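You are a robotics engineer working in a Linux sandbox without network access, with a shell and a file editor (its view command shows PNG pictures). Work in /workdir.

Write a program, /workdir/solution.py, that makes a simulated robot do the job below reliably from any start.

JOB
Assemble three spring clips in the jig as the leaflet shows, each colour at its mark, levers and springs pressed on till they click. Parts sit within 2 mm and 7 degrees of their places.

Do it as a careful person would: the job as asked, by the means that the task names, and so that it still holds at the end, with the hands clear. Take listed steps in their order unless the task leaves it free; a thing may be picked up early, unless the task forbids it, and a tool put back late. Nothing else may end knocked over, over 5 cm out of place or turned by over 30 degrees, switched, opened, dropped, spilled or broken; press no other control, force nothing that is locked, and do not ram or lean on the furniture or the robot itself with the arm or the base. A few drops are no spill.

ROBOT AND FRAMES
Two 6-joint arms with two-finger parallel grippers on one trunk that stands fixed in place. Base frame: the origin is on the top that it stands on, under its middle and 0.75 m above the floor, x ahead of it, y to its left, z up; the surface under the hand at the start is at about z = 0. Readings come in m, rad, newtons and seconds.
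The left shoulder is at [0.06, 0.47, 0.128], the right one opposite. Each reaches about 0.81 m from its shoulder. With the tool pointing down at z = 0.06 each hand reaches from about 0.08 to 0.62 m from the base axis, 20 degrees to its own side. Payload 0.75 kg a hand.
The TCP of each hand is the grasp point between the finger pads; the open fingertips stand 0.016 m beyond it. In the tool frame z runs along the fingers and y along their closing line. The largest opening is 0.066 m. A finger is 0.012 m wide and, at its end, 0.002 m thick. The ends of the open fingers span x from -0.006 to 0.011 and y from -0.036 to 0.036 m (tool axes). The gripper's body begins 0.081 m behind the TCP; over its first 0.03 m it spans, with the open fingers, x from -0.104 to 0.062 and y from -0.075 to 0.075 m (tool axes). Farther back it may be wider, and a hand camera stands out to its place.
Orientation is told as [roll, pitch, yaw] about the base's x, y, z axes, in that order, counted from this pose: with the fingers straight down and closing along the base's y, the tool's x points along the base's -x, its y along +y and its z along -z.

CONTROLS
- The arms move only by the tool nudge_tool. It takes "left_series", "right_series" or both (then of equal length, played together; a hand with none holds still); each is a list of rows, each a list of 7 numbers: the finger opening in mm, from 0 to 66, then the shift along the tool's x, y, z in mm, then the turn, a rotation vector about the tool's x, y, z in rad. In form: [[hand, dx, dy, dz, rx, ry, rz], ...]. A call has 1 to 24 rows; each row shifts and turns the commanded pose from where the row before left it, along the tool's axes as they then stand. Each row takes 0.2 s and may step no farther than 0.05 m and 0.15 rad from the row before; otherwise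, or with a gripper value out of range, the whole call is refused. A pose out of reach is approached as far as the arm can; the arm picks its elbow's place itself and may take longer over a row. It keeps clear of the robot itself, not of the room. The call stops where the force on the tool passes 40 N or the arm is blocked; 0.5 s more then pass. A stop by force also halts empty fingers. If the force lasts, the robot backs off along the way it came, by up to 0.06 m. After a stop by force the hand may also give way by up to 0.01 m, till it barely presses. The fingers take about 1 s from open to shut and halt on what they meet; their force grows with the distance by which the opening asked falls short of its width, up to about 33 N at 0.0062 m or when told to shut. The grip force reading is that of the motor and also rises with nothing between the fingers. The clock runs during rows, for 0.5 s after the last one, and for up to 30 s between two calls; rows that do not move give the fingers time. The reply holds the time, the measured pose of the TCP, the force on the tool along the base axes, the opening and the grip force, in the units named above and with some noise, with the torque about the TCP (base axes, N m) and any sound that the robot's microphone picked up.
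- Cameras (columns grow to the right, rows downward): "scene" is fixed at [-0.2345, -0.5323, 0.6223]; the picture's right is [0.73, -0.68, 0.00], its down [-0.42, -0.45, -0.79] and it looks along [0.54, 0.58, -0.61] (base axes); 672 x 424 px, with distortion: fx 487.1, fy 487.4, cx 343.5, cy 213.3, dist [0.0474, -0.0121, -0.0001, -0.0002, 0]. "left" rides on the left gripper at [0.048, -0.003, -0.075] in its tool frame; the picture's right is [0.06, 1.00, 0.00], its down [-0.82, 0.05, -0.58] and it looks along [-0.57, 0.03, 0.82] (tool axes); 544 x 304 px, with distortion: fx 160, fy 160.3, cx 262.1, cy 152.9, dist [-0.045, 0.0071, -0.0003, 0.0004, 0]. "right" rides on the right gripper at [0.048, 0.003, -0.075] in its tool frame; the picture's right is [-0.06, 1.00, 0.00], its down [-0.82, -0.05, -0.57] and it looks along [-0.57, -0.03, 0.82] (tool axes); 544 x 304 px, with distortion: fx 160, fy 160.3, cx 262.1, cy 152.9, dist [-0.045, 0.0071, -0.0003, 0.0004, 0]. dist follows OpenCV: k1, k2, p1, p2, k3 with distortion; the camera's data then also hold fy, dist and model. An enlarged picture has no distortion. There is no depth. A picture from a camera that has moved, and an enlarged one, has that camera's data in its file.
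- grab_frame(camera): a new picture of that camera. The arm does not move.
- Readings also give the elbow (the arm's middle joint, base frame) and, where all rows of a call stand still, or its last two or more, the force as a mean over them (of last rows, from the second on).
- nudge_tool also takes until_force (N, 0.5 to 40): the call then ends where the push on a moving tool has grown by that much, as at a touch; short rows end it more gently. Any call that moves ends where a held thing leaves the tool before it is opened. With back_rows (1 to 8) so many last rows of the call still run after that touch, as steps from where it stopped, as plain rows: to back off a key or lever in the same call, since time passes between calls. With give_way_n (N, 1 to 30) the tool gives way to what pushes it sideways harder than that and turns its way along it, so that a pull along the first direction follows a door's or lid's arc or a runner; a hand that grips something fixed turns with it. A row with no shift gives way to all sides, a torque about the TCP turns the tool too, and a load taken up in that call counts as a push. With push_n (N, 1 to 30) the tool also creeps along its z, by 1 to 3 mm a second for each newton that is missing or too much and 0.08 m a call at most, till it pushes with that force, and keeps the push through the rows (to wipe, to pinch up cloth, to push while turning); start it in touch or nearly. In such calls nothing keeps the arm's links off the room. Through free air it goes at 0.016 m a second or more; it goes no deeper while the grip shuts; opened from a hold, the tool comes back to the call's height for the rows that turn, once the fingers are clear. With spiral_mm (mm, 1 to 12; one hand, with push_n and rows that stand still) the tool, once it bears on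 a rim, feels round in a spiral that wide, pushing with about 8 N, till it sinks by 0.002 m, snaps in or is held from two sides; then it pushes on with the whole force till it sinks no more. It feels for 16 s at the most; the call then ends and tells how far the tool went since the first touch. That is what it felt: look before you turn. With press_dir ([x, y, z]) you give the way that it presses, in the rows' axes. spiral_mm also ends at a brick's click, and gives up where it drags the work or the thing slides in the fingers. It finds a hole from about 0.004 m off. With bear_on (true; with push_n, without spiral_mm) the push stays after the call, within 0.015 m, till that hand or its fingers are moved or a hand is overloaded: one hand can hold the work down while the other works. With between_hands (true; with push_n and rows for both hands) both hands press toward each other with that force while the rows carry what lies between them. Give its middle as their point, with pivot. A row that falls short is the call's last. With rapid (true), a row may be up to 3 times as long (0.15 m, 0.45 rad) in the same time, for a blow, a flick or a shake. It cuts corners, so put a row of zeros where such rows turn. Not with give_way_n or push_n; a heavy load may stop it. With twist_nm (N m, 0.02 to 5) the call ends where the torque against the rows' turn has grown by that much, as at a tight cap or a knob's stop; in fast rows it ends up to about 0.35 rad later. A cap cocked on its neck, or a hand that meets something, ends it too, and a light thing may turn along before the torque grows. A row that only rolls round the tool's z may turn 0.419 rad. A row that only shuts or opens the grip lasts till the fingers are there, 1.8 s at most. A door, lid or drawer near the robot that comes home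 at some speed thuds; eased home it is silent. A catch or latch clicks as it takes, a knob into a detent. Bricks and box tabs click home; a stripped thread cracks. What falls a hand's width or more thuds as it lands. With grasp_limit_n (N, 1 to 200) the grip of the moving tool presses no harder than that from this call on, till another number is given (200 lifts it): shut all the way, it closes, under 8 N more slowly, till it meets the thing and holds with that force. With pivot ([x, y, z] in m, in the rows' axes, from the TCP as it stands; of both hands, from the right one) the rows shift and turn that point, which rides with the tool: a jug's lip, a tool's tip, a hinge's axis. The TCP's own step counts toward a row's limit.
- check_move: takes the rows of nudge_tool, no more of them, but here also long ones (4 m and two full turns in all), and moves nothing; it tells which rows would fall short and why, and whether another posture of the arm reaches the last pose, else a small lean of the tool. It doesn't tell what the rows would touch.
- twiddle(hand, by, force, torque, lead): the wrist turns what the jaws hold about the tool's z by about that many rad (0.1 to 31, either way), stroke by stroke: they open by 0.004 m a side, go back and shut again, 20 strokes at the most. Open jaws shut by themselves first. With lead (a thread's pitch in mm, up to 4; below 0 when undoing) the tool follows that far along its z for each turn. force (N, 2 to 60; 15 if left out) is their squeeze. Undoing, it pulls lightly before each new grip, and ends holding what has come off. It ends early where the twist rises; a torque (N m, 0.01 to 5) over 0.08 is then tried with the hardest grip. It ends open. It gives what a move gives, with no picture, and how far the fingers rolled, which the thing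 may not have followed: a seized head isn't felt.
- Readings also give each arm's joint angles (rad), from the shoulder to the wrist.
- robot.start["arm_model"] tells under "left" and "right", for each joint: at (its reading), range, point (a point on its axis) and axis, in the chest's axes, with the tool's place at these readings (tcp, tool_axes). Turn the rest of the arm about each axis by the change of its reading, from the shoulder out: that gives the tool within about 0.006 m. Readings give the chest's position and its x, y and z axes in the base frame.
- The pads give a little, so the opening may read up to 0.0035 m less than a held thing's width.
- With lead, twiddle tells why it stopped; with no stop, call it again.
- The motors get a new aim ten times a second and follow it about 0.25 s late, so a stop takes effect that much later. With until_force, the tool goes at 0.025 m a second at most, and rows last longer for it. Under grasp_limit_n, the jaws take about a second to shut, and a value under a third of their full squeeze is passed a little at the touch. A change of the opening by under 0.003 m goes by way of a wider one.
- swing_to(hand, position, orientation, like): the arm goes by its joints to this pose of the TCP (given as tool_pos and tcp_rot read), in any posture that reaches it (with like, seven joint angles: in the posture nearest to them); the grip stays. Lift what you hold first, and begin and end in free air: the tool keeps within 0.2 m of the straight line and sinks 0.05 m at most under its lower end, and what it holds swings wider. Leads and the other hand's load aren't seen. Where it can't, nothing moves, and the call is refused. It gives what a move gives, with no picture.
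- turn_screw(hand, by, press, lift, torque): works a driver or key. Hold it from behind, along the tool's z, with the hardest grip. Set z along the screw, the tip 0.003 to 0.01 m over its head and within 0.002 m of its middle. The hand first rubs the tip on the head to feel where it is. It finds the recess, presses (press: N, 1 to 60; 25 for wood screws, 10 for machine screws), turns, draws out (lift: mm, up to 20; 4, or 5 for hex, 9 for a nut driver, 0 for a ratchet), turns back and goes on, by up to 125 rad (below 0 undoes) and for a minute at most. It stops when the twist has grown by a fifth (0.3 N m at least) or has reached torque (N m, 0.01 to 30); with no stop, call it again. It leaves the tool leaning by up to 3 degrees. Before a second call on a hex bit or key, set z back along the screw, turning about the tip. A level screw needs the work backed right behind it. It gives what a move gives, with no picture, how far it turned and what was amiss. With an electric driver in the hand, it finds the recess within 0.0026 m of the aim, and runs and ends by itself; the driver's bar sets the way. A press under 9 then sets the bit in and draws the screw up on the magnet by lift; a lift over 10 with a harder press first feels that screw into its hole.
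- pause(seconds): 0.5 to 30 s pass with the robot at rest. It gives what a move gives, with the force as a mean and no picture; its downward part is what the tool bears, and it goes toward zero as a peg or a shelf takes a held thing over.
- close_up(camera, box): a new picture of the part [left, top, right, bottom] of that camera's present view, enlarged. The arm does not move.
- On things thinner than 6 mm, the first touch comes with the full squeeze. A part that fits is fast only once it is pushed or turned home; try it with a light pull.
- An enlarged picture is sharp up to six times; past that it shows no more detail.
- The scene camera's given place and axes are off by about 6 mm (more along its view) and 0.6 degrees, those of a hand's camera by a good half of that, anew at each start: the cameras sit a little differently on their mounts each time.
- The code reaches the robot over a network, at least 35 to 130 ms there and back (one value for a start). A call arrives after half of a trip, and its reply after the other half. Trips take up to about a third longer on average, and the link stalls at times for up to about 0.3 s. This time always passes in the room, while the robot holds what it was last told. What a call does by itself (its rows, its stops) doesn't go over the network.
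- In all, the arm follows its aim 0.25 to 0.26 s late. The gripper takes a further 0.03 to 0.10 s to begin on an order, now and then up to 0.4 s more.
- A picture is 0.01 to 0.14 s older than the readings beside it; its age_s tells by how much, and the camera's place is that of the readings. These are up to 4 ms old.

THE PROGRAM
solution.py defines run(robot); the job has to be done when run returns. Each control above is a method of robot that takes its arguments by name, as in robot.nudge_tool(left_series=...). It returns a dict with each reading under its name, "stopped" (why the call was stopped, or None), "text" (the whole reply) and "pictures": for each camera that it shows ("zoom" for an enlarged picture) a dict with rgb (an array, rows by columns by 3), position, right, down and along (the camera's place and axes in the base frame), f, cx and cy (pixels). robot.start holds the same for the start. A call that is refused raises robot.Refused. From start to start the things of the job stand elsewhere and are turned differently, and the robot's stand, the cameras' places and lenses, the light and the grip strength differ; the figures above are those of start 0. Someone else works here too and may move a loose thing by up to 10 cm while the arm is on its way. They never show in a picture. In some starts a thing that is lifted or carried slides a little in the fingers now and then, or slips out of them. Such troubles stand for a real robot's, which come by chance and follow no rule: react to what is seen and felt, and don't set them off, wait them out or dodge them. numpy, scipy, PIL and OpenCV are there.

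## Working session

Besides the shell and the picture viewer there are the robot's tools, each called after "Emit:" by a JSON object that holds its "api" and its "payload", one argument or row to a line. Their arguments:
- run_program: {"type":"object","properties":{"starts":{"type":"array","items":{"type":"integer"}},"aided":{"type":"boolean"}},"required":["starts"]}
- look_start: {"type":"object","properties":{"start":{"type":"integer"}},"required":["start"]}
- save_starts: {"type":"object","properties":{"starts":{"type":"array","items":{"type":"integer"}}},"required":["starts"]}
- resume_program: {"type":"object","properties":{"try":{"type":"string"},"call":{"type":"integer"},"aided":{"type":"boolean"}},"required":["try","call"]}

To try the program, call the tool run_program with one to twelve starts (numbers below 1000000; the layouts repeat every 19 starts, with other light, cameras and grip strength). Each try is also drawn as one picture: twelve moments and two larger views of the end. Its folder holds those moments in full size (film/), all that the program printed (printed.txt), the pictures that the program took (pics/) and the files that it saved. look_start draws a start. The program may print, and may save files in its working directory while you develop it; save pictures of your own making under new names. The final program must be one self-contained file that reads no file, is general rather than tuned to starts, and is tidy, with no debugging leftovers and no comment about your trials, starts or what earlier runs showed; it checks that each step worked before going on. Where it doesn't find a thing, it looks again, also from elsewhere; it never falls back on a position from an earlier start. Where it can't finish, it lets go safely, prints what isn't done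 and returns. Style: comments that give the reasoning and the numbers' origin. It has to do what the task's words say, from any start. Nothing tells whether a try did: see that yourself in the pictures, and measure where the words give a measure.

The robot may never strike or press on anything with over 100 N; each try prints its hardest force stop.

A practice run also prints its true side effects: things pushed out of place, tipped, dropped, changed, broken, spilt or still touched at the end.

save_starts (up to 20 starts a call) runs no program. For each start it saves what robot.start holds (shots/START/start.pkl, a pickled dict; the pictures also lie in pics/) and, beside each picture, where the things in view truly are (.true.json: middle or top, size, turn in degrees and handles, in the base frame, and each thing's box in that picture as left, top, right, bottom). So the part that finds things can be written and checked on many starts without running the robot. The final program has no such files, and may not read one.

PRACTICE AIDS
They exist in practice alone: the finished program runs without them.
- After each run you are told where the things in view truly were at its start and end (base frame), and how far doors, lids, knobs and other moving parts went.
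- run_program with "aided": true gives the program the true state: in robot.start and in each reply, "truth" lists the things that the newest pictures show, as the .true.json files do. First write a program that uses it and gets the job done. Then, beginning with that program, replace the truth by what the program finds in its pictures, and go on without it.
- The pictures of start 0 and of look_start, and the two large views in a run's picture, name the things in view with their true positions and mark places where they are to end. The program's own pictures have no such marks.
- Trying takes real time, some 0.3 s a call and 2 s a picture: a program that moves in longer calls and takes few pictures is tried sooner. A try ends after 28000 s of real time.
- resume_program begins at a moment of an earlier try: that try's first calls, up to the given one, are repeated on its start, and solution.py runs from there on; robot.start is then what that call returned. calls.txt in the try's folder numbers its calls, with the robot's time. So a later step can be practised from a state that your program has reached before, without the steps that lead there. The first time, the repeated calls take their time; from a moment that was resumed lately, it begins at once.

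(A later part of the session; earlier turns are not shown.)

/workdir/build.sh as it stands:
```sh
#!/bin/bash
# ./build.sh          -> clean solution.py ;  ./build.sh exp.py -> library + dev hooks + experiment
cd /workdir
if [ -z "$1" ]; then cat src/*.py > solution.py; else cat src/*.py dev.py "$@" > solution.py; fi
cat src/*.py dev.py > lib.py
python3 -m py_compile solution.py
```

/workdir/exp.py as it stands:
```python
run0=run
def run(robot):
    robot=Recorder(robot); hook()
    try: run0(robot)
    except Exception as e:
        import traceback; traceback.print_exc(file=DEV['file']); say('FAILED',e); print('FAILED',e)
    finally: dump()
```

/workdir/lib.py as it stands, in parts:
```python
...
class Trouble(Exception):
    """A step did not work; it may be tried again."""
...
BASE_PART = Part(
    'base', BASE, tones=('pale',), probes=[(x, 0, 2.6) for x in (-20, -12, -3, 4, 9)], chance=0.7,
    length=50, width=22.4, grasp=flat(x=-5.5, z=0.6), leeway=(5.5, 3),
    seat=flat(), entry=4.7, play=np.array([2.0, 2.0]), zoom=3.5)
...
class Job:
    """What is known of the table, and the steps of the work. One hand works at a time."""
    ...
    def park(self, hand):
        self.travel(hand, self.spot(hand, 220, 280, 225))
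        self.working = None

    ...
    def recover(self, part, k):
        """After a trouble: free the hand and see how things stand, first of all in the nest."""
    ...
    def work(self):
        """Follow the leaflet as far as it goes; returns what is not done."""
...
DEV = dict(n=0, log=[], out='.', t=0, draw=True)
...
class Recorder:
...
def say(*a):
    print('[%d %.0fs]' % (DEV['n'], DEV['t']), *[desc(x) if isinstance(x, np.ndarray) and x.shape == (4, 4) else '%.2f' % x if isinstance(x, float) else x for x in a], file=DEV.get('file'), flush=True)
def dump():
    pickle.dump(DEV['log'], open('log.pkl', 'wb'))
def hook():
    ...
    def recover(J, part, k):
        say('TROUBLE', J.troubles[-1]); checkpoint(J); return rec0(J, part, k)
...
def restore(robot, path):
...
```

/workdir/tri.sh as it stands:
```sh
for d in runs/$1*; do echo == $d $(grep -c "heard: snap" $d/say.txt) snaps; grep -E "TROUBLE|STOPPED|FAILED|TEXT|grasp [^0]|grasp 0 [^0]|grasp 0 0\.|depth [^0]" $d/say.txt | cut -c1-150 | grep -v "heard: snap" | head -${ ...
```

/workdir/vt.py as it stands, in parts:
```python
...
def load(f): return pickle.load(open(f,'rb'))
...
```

Emit:
{"api": "run_program", "payload": {
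  "starts": [201,205,211,107]
}}

```text
start 201: the program ran to its end; ended at 650 s after 478 calls; force stops 0; side effects: none; picture: runs/042_start201/film.png
truly, at the start (base frame, m): large clip base middle [0.188, 0.22, 0.021], turned -23.0 degrees; large clip base middle [0.167, 0.177, 0.021], turned 152.0 degrees; large clip base middle [0.151, 0.13, 0.021], turned -27.0 degrees; red clip lever middle [0.216, -0.315, 0.017], turned 28.0 degrees; large clip spring middle [0.264, 0.14, 0.006], turned 74.0 degrees; yellow clip lever middle [0.23, -0.362, 0.017], turned 34.0 degrees; large clip spring middle [0.327, -0.061, 0.006], turned 136.0 degrees; large clip spring middle [0.17, -0.195, 0.006], turned -151.0 degrees; leaflet middle [0.521, 0.005, 0.133], turned -73.0 degrees; ribbed parts board middle [0.169, 0.175, 0.008], turned -115.0 degrees; ribbed parts board middle [0.209, -0.319, 0.008], turned -59.0 degrees; brass thumb nut middle [0.245, 0.4, 0.009], turned 90.0 degrees; brass thumb nut middle [0.18, 0.4, 0.009], turned 90.0 degrees; thick black washer middle [0.41, 0.413, 0.016], turned -90.0 degrees; copper sprue bush middle [0.41, 0.465, 0.019], turned -90.0 degrees; brass core insert middle [0.25, 0.475, 0.008], turned -80.0 degrees
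truly, at the end (base frame, m): large clip base middle [0.231, 0.012, 0.026], turned 0.0 degrees; large clip base middle [0.231, -0.05, 0.026], turned 0.0 degrees; large clip base middle [0.231, -0.112, 0.026], turned 0.0 degrees; red clip lever middle [0.227, 0.012, 0.027], turned 0.0 degrees; large clip spring middle [0.218, 0.012, 0.026], turned 0.0 degrees; yellow clip lever middle [0.227, -0.05, 0.027], turned 0.0 degrees; large clip spring middle [0.218, -0.112, 0.026], turned 179.0 degrees; blue clip lever middle [0.227, -0.112, 0.027], turned -1.0 degrees; large clip spring middle [0.218, -0.05, 0.026], turned 180.0 degrees; ribbed parts board middle [0.209, -0.319, 0.008], turned -59.0 degrees; brass thumb nut middle [0.245, 0.4, 0.009], turned 90.0 degrees; brass thumb nut middle [0.18, 0.4, 0.009], turned 90.0 degrees; ribbed parts board middle [0.169, 0.175, 0.008], turned -115.0 degrees; brass core insert middle [0.25, 0.475, 0.008], turned -80.0 degrees; black core insert middle [0.18, 0.475, 0.008], turned -87.0 degrees; thick black washer middle [0.41, 0.413, 0.016], turned -90.0 degrees
All three clips are assembled.

start 205: the program ran to its end; ended at 621 s after 448 calls; force stops 0; side effects: none; picture: runs/042_start205/film.png
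truly, at the start (base frame, m): large clip base middle [0.135, 0.18, 0.021], turned 24.0 degrees; large clip base middle [0.152, 0.136, 0.021], turned -161.0 degrees; large clip base middle [0.176, 0.093, 0.021], turned 20.0 degrees; red clip lever middle [0.333, -0.301, 0.017], turned 26.0 degrees; large clip spring middle [0.37, -0.046, 0.006], turned -17.0 degrees; yellow clip lever middle [0.345, -0.349, 0.017], turned 32.0 degrees; large clip spring middle [0.407, -0.102, 0.006], turned -142.0 degrees; blue clip lever middle [0.301, -0.264, 0.017], turned -149.0 degrees; large clip spring middle [0.305, -0.193, 0.006], turned -143.0 degrees; ribbed parts board middle [0.154, 0.136, 0.008], turned -68.0 degrees; ribbed parts board middle [0.326, -0.305, 0.008], turned -61.0 degrees; leaflet middle [0.575, -0.083, 0.133], turned -90.0 degrees; brass thumb nut middle [0.295, 0.4, 0.009], turned 90.0 degrees; brass thumb nut middle [0.23, 0.4, 0.009], turned 90.0 degrees; thick black washer middle [0.46, 0.413, 0.016], turned -90.0 degrees; brass core insert middle [0.3, 0.475, 0.008], turned -80.0 degrees
truly, at the end (base frame, m): large clip base middle [0.281, -0.05, 0.026], turned 0.0 degrees; large clip base middle [0.281, -0.112, 0.026], turned 0.0 degrees; large clip base middle [0.281, 0.012, 0.026], turned 0.0 degrees; red clip lever middle [0.277, 0.012, 0.027], turned 0.0 degrees; large clip spring middle [0.268, 0.012, 0.026], turned -179.0 degrees; yellow clip lever middle [0.277, -0.05, 0.027], turned 0.0 degrees; large clip spring middle [0.268, -0.05, 0.026], turned 0.0 degrees; blue clip lever middle [0.277, -0.112, 0.027], turned 0.0 degrees; large clip spring middle [0.268, -0.112, 0.026], turned 179.0 degrees; ribbed parts board middle [0.326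, -0.305, 0.008], turned -61.0 degrees; brass thumb nut middle [0.23, 0.4, 0.009], turned 90.0 degrees; brass thumb nut middle [0.295, 0.4, 0.009], turned 90.0 degrees; ribbed parts board middle [0.154, 0.136, 0.008], turned -68.0 degrees; black core insert middle [0.23, 0.475, 0.008], turned -87.0 degrees; brass core insert middle [0.3, 0.475, 0.008], turned -80.0 degrees; brass core insert middle [0.23, 0.535, 0.008], turned -85.0 degrees
All three clips are assembled.

start 211: the program ran to its end; ended at 747 s after 519 calls; force stops 0; side effects: none; picture: runs/042_start211/film.png
truly, at the start (base frame, m): large clip base middle [0.235, 0.231, 0.021], turned -30.0 degrees; large clip base middle [0.209, 0.191, 0.021], turned 145.0 degrees; large clip base middle [0.187, 0.147, 0.021], turned -34.0 degrees; red clip lever middle [0.352, -0.301, 0.017], turned 12.0 degrees; large clip spring middle [0.403, 0.188, 0.006], turned -98.0 degrees; yellow clip lever middle [0.352, -0.351, 0.017], turned 18.0 degrees; large clip spring middle [0.437, -0.091, 0.006], turned -18.0 degrees; blue clip lever middle [0.33, -0.257, 0.017], turned -163.0 degrees; ribbed parts board middle [0.21, 0.19, 0.008], turned -122.0 degrees; ribbed parts board middle [0.344, -0.303, 0.008], turned -75.0 degrees; leaflet middle [0.58, -0.036, 0.133], turned -90.0 degrees; brass thumb nut middle [0.295, 0.4, 0.009], turned 90.0 degrees; brass thumb nut middle [0.23, 0.4, 0.009], turned 90.0 degrees; thick black washer middle [0.46, 0.413, 0.016], turned -90.0 degrees; brass core insert middle [0.3, 0.475, 0.008], turned -80.0 degrees; black core insert middle [0.23, 0.475, 0.008], turned -87.0 degrees
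truly, at the end (base frame, m): large clip base middle [0.281, 0.012, 0.026], turned 0.0 degrees; large clip base middle [0.281, -0.113, 0.026], turned 0.0 degrees; large clip base middle [0.281, -0.05, 0.026], turned 0.0 degrees; red clip lever middle [0.277, 0.012, 0.027], turned 0.0 degrees; large clip spring middle [0.268, 0.012, 0.026], turned 0.0 degrees; yellow clip lever middle [0.277, -0.05, 0.027], turned 0.0 degrees; large clip spring middle [0.268, -0.112, 0.026], turned 180.0 degrees; blue clip lever middle [0.277, -0.113, 0.027], turned 0.0 degrees; large clip spring middle [0.268, -0.05, 0.026], turned 0.0 degrees; ribbed parts board middle [0.21, 0.19, 0.008], turned -122.0 degrees; brass thumb nut middle [0.23, 0.4, 0.009], turned 90.0 degrees; ribbed parts board middle [0.344, -0.303, 0.008], turned -75.0 degrees; brass thumb nut middle [0.295, 0.4, 0.009], turned 90.0 degrees; black core insert middle [0.23, 0.475, 0.008], turned -87.0 degrees; brass core insert middle [0.3, 0.475, 0.008], turned -80.0 degrees; brass core insert middle [0.23, 0.535, 0.008], turned -85.0 degrees
All three clips are assembled.

start 107: the program ran to its end; ended at 694 s after 497 calls; force stops 0; side effects: none; picture: runs/042_start107/film.png
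truly, at the start (base frame, m): large clip base middle [0.22, 0.226, 0.021], turned -23.0 degrees; large clip base middle [0.199, 0.183, 0.021], turned 152.0 degrees; large clip base middle [0.184, 0.136, 0.021], turned -27.0 degrees; red clip lever middle [0.165, -0.302, 0.017], turned -36.0 degrees; large clip spring middle [0.364, 0.164, 0.006], turned -94.0 degrees; yellow clip lever middle [0.128, -0.335, 0.017], turned -30.0 degrees; large clip spring middle [0.409, -0.224, 0.006], turned 55.0 degrees; blue clip lever middle [0.182, -0.256, 0.017], turned 149.0 degrees; large clip spring middle [0.374, -0.287, 0.006], turned -117.0 degrees; ribbed parts board middle [0.201, 0.181, 0.008], turned -115.0 degrees; leaflet middle [0.561, -0.081, 0.133], turned -91.0 degrees; ribbed parts board middle [0.158, -0.297, 0.008], turned -123.0 degrees; brass thumb nut middle [0.295, 0.4, 0.009], turned 90.0 degrees; brass thumb nut middle [0.23, 0.4, 0.009], turned 90.0 degrees; thick black washer middle [0.46, 0.413, 0.016], turned -90.0 degrees; brass core insert middle [0.3, 0.475, 0.008], turned -80.0 degrees
truly, at the end (base frame, m): large clip base middle [0.281, 0.013, 0.026], turned 0.0 degrees; large clip base middle [0.281, -0.112, 0.026], turned 0.0 degrees; large clip base middle [0.282, -0.05, 0.026], turned 0.0 degrees; red clip lever middle [0.276, 0.013, 0.027], turned 0.0 degrees; large clip spring middle [0.268, 0.013, 0.026], turned 1.0 degrees; yellow clip lever middle [0.277, -0.05, 0.027], turned 0.0 degrees; large clip spring middle [0.269, -0.05, 0.026], turned -180.0 degrees; blue clip lever middle [0.277, -0.112, 0.027], turned 0.0 degrees; large clip spring middle [0.268, -0.112, 0.026], turned -1.0 degrees; ribbed parts board middle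 [0.158, -0.297, 0.008], turned -123.0 degrees; ribbed parts board middle [0.201, 0.181, 0.008], turned -115.0 degrees; brass thumb nut middle [0.23, 0.4, 0.009], turned 90.0 degrees; brass thumb nut middle [0.295, 0.4, 0.009], turned 90.0 degrees; black core insert middle [0.23, 0.475, 0.008], turned -87.0 degrees; brass core insert middle [0.3, 0.475, 0.008], turned -80.0 degrees; brass core insert middle [0.23, 0.535, 0.008], turned -85.0 degrees
All three clips are assembled.
```

```bash
cd /workdir && bash tri.sh 042; grep -E "located|not there" runs/042_start201/say.txt | cut -c1-150
```

```text
== runs/042_start107 6 snaps
[263 341s] grasp 1 0
== runs/042_start201 6 snaps
== runs/042_start205 6 snaps
== runs/042_start211 6 snaps
[440 638s] grasp 0 0.50
[29 42s] located base left [196. 208.] (188.44 212.59 13.75 | 0.0 0.0 -24.3)
[64 81s] located base left [154. 116.] (150.55 122.37 14.01 | 0.0 0.0 -28.1)
[88 111s] located base right [124.   0.] (128.01 8.42 0.36 | 0.0 0.0 1.5)
[123 149s] located base left [171. 163.] (165.97 169.73 14.54 | 0.0 0.0 151.0)
[168 215s] located red lever right [ 216. -315.] (217.82 -312.56 15.32 | 0.0 0.0 28.8)
[217 277s] located blue lever right [ 187. -279.] (183.11 -278.07 15.63 | 0.0 0.0 -146.6)
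[267 359s] located yellow lever right [ 232. -361.] (232.27 -359.85 16.15 | 0.0 0.0 34.2)
[321 434s] located spring left [267. 125.] (263.31 133.03 2.03 | 0.0 0.0 73.9)
[365 492s] located spring right [328. -69.] (328.41 -60.36 3.86 | 0.0 0.0 135.7)
[417 559s] located spring right [ 167. -190.] (168.68 -193.83 4.79 | 0.0 0.0 28.5)
```

```bash
cd /workdir && ls runs/035_start201 | tr '\n' ' '; grep -n -E "TROUBLE|located|not there" runs/035_start201/say.txt | head -20 | cut -c1-150; cat exp2.py; sed -n 84,100p runs/035_start201/calls.txt | cut -c1-120
```

```text
calls.txt film film.png log.pkl o004.jpg o008.jpg o023.jpg o026.jpg o029.jpg o033.jpg o035.jpg o040.jpg o044.jpg o049.jpg o054.jpg o061.jpg o064.jpg o068.jpg o070.jpg o075.jpg o089.jpg o093.jpg o096.jpg o099.jpg o108.jpg o113.jpg o115.jpg o117.jpg o125.jpg o139.jpg o143.jpg o145.jpg o149.jpg o153.jpg o156.jpg o164.jpg o171.jpg o176.jpg o178.jpg o194.jpg o210.jpg o213.jpg o248.jpg o251.jpg o254.jpg o289.jpg o292.jpg o314.jpg o330.jpg o333.jpg o354.jpg o370.jpg o373.jpg o376.jpg o383.jpg o412.jpg o415.jpg o418.jpg o440.jpg o456.jpg o459.jpg o466.jpg o496.jpg o500.jpg o502.jpg o507.jpg o511.jpg o515.jpg o520.jpg o527.jpg o530.jpg o535.jpg o537.jpg o539.jpg o555.jpg o560.jpg o563.jpg o572.jpg o579.jpg o584.jpg o588.jpg o590.jpg o596.jpg o600.jpg o603.jpg o609.jpg o613.jpg o627.jpg o632.jpg o636.jpg o638.jpg o642.jpg o646.jpg o650.jpg o655.jpg o659.jpg o670.jpg pics printed.txt say.txt solution.py state171.pkl state207.pkl state248.pkl state26.pkl state286.pkl state327.pkl state370.pkl state412.pkl state453.pkl state527.pkl state579.pkl state61.pkl state627.pkl state670.pkl state93.pkl 12:[29 42s] located base left [196. 208.] (188.08 212.91 14.32 | 0.0 0.0 -24.2)
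35:[64 82s] located base left [154. 116.] (150.47 122.41 14.24 | 0.0 0.0 -28.1)
44:[89 115s] located base right [125.   0.] (126.99 9.54 0.37 | 0.0 0.0 1.8)
47:[93 117s] TROUBLE the base is no longer where it was
53:[108 140s] located base left [170. 185.] (165.55 169.51 14.29 | 0.0 0.0 150.5)
63:[139 195s] located base right [125.   0.] (125.99 9.92 0.62 | 0.0 0.0 1.9)
86:[176 241s]   not there: base left [171. 163.] None
88:[178 245s]   not there: base left [403.  88.] None
90:[194 268s]   not there: base left [384. 162.] None
91:[207 284s] TROUBLE no base is to be seen
97:[248 343s]   not there: base left [385. 160.] None
98:[248 343s] TROUBLE no base is to be seen
103:[286 394s] TROUBLE no base is to be seen
109:[314 437s]   not there: base left [382. 157.] None
110:[327 453s] TROUBLE no base is to be seen
116:[354 490s]   not there: base left [406.  89.] None
118:[370 514s]   not there: base left [384. 159.] None
119:[370 514s] TROUBLE no base is to be seen
125:[383 536s]   not there: base left [486. 501.] None
127:[412 574s]   not there: base left [404.  91.] None
def run(robot):
    robot=Recorder(robot); J=Job(robot)
    for H in J.hands: H.restart()
    J.park(J.hands[0]); H=J.hands[1]; H.opening=40; H.move(flat(180,-100,100))
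    for x,y in ((120,0),(120,40),(120,-40),(100,0),(80,0),(60,-100),(300,0)):
        print(x,y,[int(H.clear(H.feasible(flat(x,y,58,np.radians(a))),H.feasible(flat(x,y,0,np.radians(a))))) for a in range(-180,180,45)])
    for x,y,z in ((128,-335,95),(150,-290,95),(154,-344,95),(128,-335,70)): print(x,y,z,H.clear(flat(x,y,z)))
    for x,y,a in ((154,-344,82),(128,-335,60),(176,-354,95),(176,-354,-85),(128,-335,-120)): print(x,y,a,H.clear(flat(x,y,70,np.radians(a)),flat(x-4,y-4,8,np.radians(a))))
84 104.0 s nudge_tool
85 104.9 s nudge_tool
86 109.7 s nudge_tool
87 110.5 s swing_to
88 114.9 s nudge_tool
89 114.9 s close_up
90 115.5 s close_up
91 115.6 s check_move
92 117.2 s nudge_tool
93 117.2 s close_up
94 118.5 s nudge_tool
95 121.2 s nudge_tool
96 121.3 s close_up
97 124.0 s nudge_tool
98 125.0 s nudge_tool
99 125.0 s close_up
100 129.8 s nudge_tool
```

```bash
cd /workdir; cat > exp_res.py <<'E'
def run(robot):
    robot=Recorder(robot); hook()
    J,_=restore(robot,'/workdir/runs/035_start201/state93.pkl')
    J.misses=[]; J.troubles=[Trouble('resumed')]
    try:
        J.recover(BASE_PART,2)
        fit0=Job.fit
        Job.fit=lambda self,part,k: None if any(p is part for p,_ in self.fitted[k]) else fit0(self,part,k)
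        print(J.work()); J.park(J.working)
    except Exception as e:
        import traceback; traceback.print_exc(file=DEV['file']); say('FAILED',e); print('FAILED',e)
    finally: dump()
E
./build.sh exp_res.py
```

```text
(no output)
```

Emit:
{"api": "resume_program", "payload": {
  "try": "035_start201",
  "call": 93
}}

```text
start 201: the program ran to its end; ended at 847 s after 519 calls; force stops 0; side effects: none; picture: runs/043_start201/film.png
truly, at the start (base frame, m): large clip base middle [0.188, 0.22, 0.021], turned -23.0 degrees; large clip base middle [0.167, 0.177, 0.021], turned 152.0 degrees; large clip base middle [0.151, 0.13, 0.021], turned -27.0 degrees; red clip lever middle [0.216, -0.315, 0.017], turned 28.0 degrees; large clip spring middle [0.264, 0.14, 0.006], turned 74.0 degrees; yellow clip lever middle [0.23, -0.362, 0.017], turned 34.0 degrees; large clip spring middle [0.327, -0.061, 0.006], turned 136.0 degrees; large clip spring middle [0.17, -0.195, 0.006], turned -151.0 degrees; leaflet middle [0.521, 0.005, 0.133], turned -73.0 degrees; ribbed parts board middle [0.169, 0.175, 0.008], turned -115.0 degrees; ribbed parts board middle [0.209, -0.319, 0.008], turned -59.0 degrees; brass thumb nut middle [0.245, 0.4, 0.009], turned 90.0 degrees; brass thumb nut middle [0.18, 0.4, 0.009], turned 90.0 degrees; thick black washer middle [0.41, 0.413, 0.016], turned -90.0 degrees; copper sprue bush middle [0.41, 0.465, 0.019], turned -90.0 degrees; brass core insert middle [0.25, 0.475, 0.008], turned -80.0 degrees
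truly, at the end (base frame, m): large clip base middle [0.231, 0.012, 0.026], turned 0.0 degrees; large clip base middle [0.231, -0.112, 0.026], turned 0.0 degrees; large clip base middle [0.231, -0.05, 0.026], turned 0.0 degrees; red clip lever middle [0.227, 0.012, 0.027], turned -1.0 degrees; large clip spring middle [0.218, 0.012, 0.026], turned -2.0 degrees; yellow clip lever middle [0.227, -0.05, 0.027], turned 0.0 degrees; large clip spring middle [0.218, -0.05, 0.026], turned -180.0 degrees; blue clip lever middle [0.227, -0.112, 0.027], turned 0.0 degrees; large clip spring middle [0.218, -0.112, 0.026], turned -179.0 degrees; ribbed parts board middle [0.209, -0.319, 0.008], turned -59.0 degrees; brass thumb nut middle [0.245, 0.4, 0.009], turned 90.0 degrees; brass thumb nut middle [0.18, 0.4, 0.009], turned 90.0 degrees; ribbed parts board middle [0.169, 0.175, 0.008], turned -115.0 degrees; brass core insert middle [0.25, 0.475, 0.008], turned -80.0 degrees; black core insert middle [0.18, 0.475, 0.008], turned -87.0 degrees; thick black washer middle [0.41, 0.413, 0.016], turned -90.0 degrees
[]
```

```bash
cd /workdir && bash tri.sh 043; grep -E "located|not there" runs/043_start201/say.txt | cut -c1-150
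```

```text
== runs/043_start201 6 snaps
[93 0s] TROUBLE resumed
[235 323s] TROUBLE a finger has landed on something beside the base
[110 141s] located base left [169. 186.] (165.62 169.62 14.05 | 0.0 0.0 150.5)
[137 185s] located base right [125.   0.] (126.76 10.34 1.00 | 0.0 0.0 2.0)
[169 217s] located base right [47. 60.] (47.50 61.87 1.64 | 0.0 0.0 30.8)
[250 347s] located base right [46. 60.] (46.84 61.72 1.96 | 0.0 0.0 30.0)
[309 428s] located base right [128.   0.] (120.86 -4.16 0.32 | 0.0 0.0 0.0)
[364 515s] located red lever right [ 216. -315.] (217.30 -312.75 15.33 | 0.0 0.0 27.7)
[400 559s] located blue lever right [ 189. -279.] (183.50 -278.19 15.29 | 0.0 0.0 -146.9)
[436 609s] located yellow lever right [ 232. -361.] (232.34 -359.64 15.63 | 0.0 0.0 34.0)
[470 651s] located spring left [267. 125.] (264.23 132.99 2.42 | 0.0 0.0 72.7)
[524 730s] located spring right [ 169. -191.] (169.35 -194.65 3.94 | 0.0 0.0 28.7)
[563 773s] located spring right [329. -69.] (325.00 -61.10 7.83 | 0.0 0.0 136.5)
```

View /workdir/runs/043_start201/film.png

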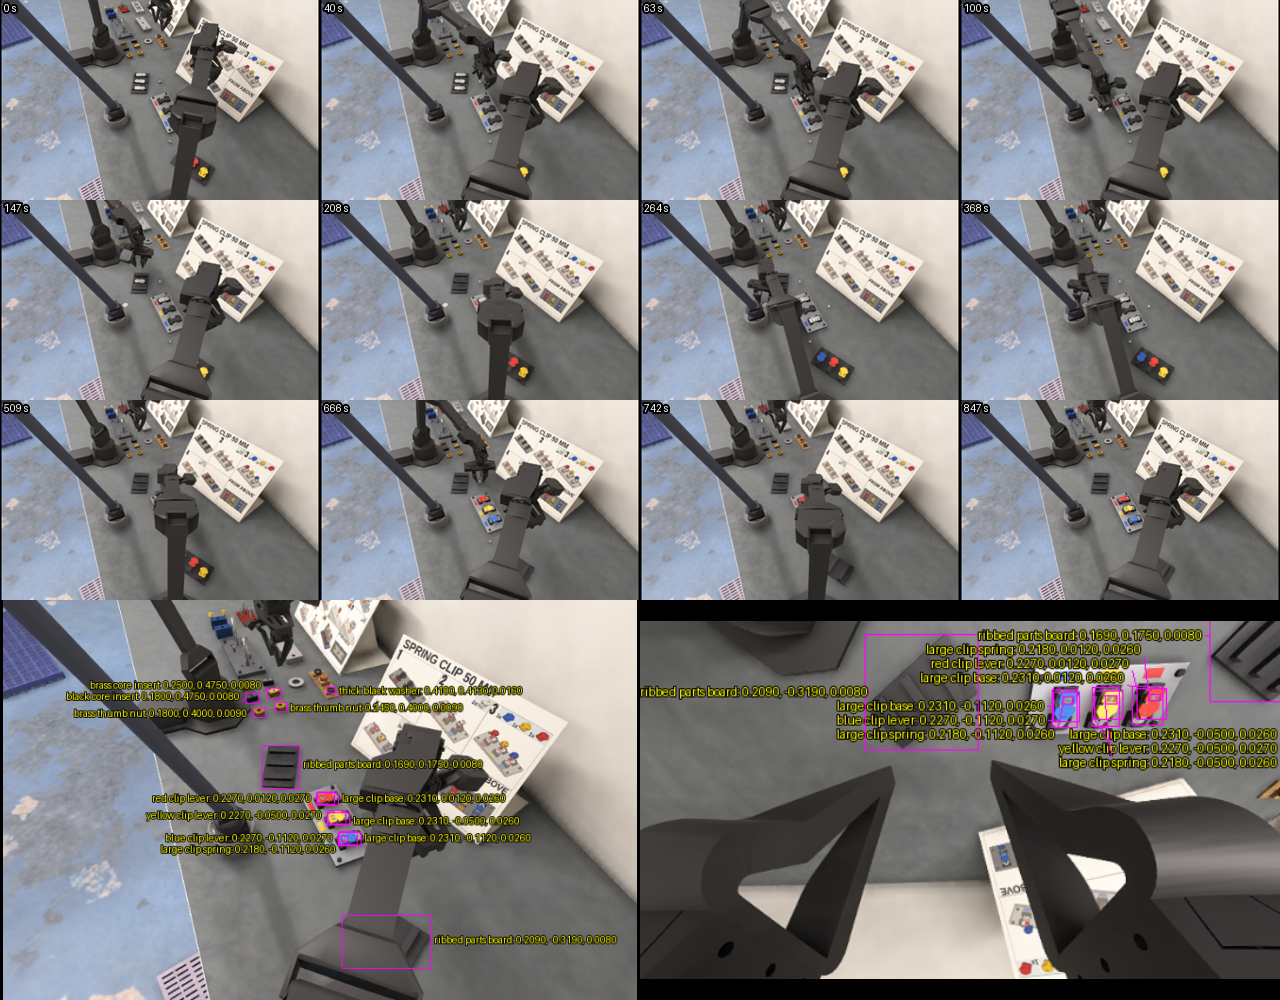

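```bash
cd /workdir && awk '/^\[1(69|7[0-9]|[89][0-9]) |^\[2[0-9][0-9] |^\[30/' runs/043_start201/say.txt | cut -c1-170; python3 - <<'E'
import pickle,numpy as np
log=pickle.load(open('/workdir/runs/043_start201/log.pkl','rb'))
F=[(i+93,np.round(r['right_wrist_force']).tolist()) for i,(n,k,r) in enumerate(log) if n=='nudge_tool' and 190<i+93<300 and np.linalg.norm(r['right_wrist_force'])>9]
print(F)
E
```

```text
[169 217s]   fit base 0.86 (-31.82 2.89 -105.87 | -8.2 -16.8 32.2)
[169 217s] located base right [47. 60.] (47.50 61.87 1.64 | 0.0 0.0 30.8)
[184 217s] grasp 0.25 0.40
[186 222s]   fit base 0.87 (9.65 1.29 -31.38 | 2.1 -17.3 -23.7)
[188 224s]   fit base 0.86 (2.28 0.71 -9.18 | 1.7 -17.8 -23.5)
[214 283s]   settle False 26 calls 59s [-1.5  0.6 -6.2] -> [-1.07  0.85 -1.01  8.33 -2.12  9.28]
[216 283s]   fit base 0.87 (1.64 0.90 -5.69 | 2.0 -17.9 -23.4)
[235 323s]   settle False 19 calls 40s [-1.2  0.8 -2.7] -> [-0.39 -0.31 -1.33  1.8   0.9   5.28]
[235 323s] TROUBLE a finger has landed on something beside the base
[238 328s]   jig 0.86 (232.60 -49.15 21.16 | -0.0 0.2 -0.8)
[241 332s]   jig 0.86 (232.76 -49.61 21.09 | 0.0 0.1 -0.8)
[241 332s]   fit base 0.24 (3.16 1.48 -21.77 | -3.6 3.7 -0.9)
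[241 332s] base in seat None
[250 347s]   fit base 0.88 (-31.85 1.39 -107.82 | -8.9 -16.2 31.7)
[250 347s] located base right [46. 60.] (46.84 61.72 1.96 | 0.0 0.0 30.0)
[265 347s] grasp 0.25 0.40
[267 353s]   fit base 0.87 (10.05 0.82 -31.54 | 2.3 -18.1 -23.6)
[269 354s]   fit base 0.89 (3.79 0.32 -9.95 | 2.1 -17.3 -23.9)
[295 410s]   settle False 26 calls 56s [-0.5  1.4 -7.4] -> [-0.54  0.93 -0.82  7.67  3.13  3.57]
[297 411s]   fit base 0.90 (1.60 0.68 -3.84 | 2.1 -17.4 -23.5)
[299 414s] held (1.15 0.00 -3.61 | 0.0 -17.3 0.0) 21.10
[302 420s]   settle True 2 calls 2s [-0.2  0.6 -7.1] -> [-0.1   0.51 -0.27  5.8   2.5  -1.02]
[309 428s]   fit base 0.94 (-7.69 -5.46 -97.47 | -0.7 -0.1 0.0)
[309 428s] located base right [128.   0.] (120.86 -4.16 0.32 | 0.0 0.0 0.0)
[(195, [0.0, -8.0, 6.0]), (218, [2.0, 11.0, 5.0]), (219, [3.0, 16.0, 5.0]), (221, [-0.0, -9.0, 4.0]), (226, [1.0, 10.0, 10.0]), (227, [2.0, 8.0, 10.0]), (232, [1.0, 8.0, 11.0]), (235, [1.0, 8.0, 11.0]), (242, [0.0, -13.0, -6.0]), (244, [0.0, 13.0, 4.0]), (266, [-0.0, -13.0, -1.0]), (272, [1.0, 9.0, 6.0]), (273, [-1.0, -12.0, 4.0]), (276, [-0.0, -9.0, 3.0]), (277, [0.0, -9.0, 5.0]), (278, [0.0, -8.0, 5.0]), (280, [-1.0, -9.0, 2.0]), (283, [-0.0, -10.0, 3.0]), (296, [0.0, 13.0, 6.0]), (298, [2.0, 11.0, 3.0])]
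```

```bash
cd /workdir && rm -rf src_v7 && cp -r src src_v7 && ./build.sh && python3 -m pyflakes solution.py 2>&1 | head; grep -n -i -E "start [0-9]|trial|debug|runs/|say\(|print\(|open\(|pickle|earlier|TODO" solution.py; wc -l solution.py; md5sum solution.py
```

```text
python3.13: No module named pyflakes
849:    def in_open(middle):
859:            elif width >= 17 and 28 < length < 52 and in_open(middle):
865:        if 16 < width < 38 and 38 < length < 66 and in_open(middle):
870:        if 5 < width < 22 and 8 < length < 28 and in_open(middle):
1578:    print('Not done: ' + '; '.join(undone) if undone else 'All three clips are assembled.')
1578 solution.py
d6507744fb030ba6405fc5df8014fc7f  solution.py
```

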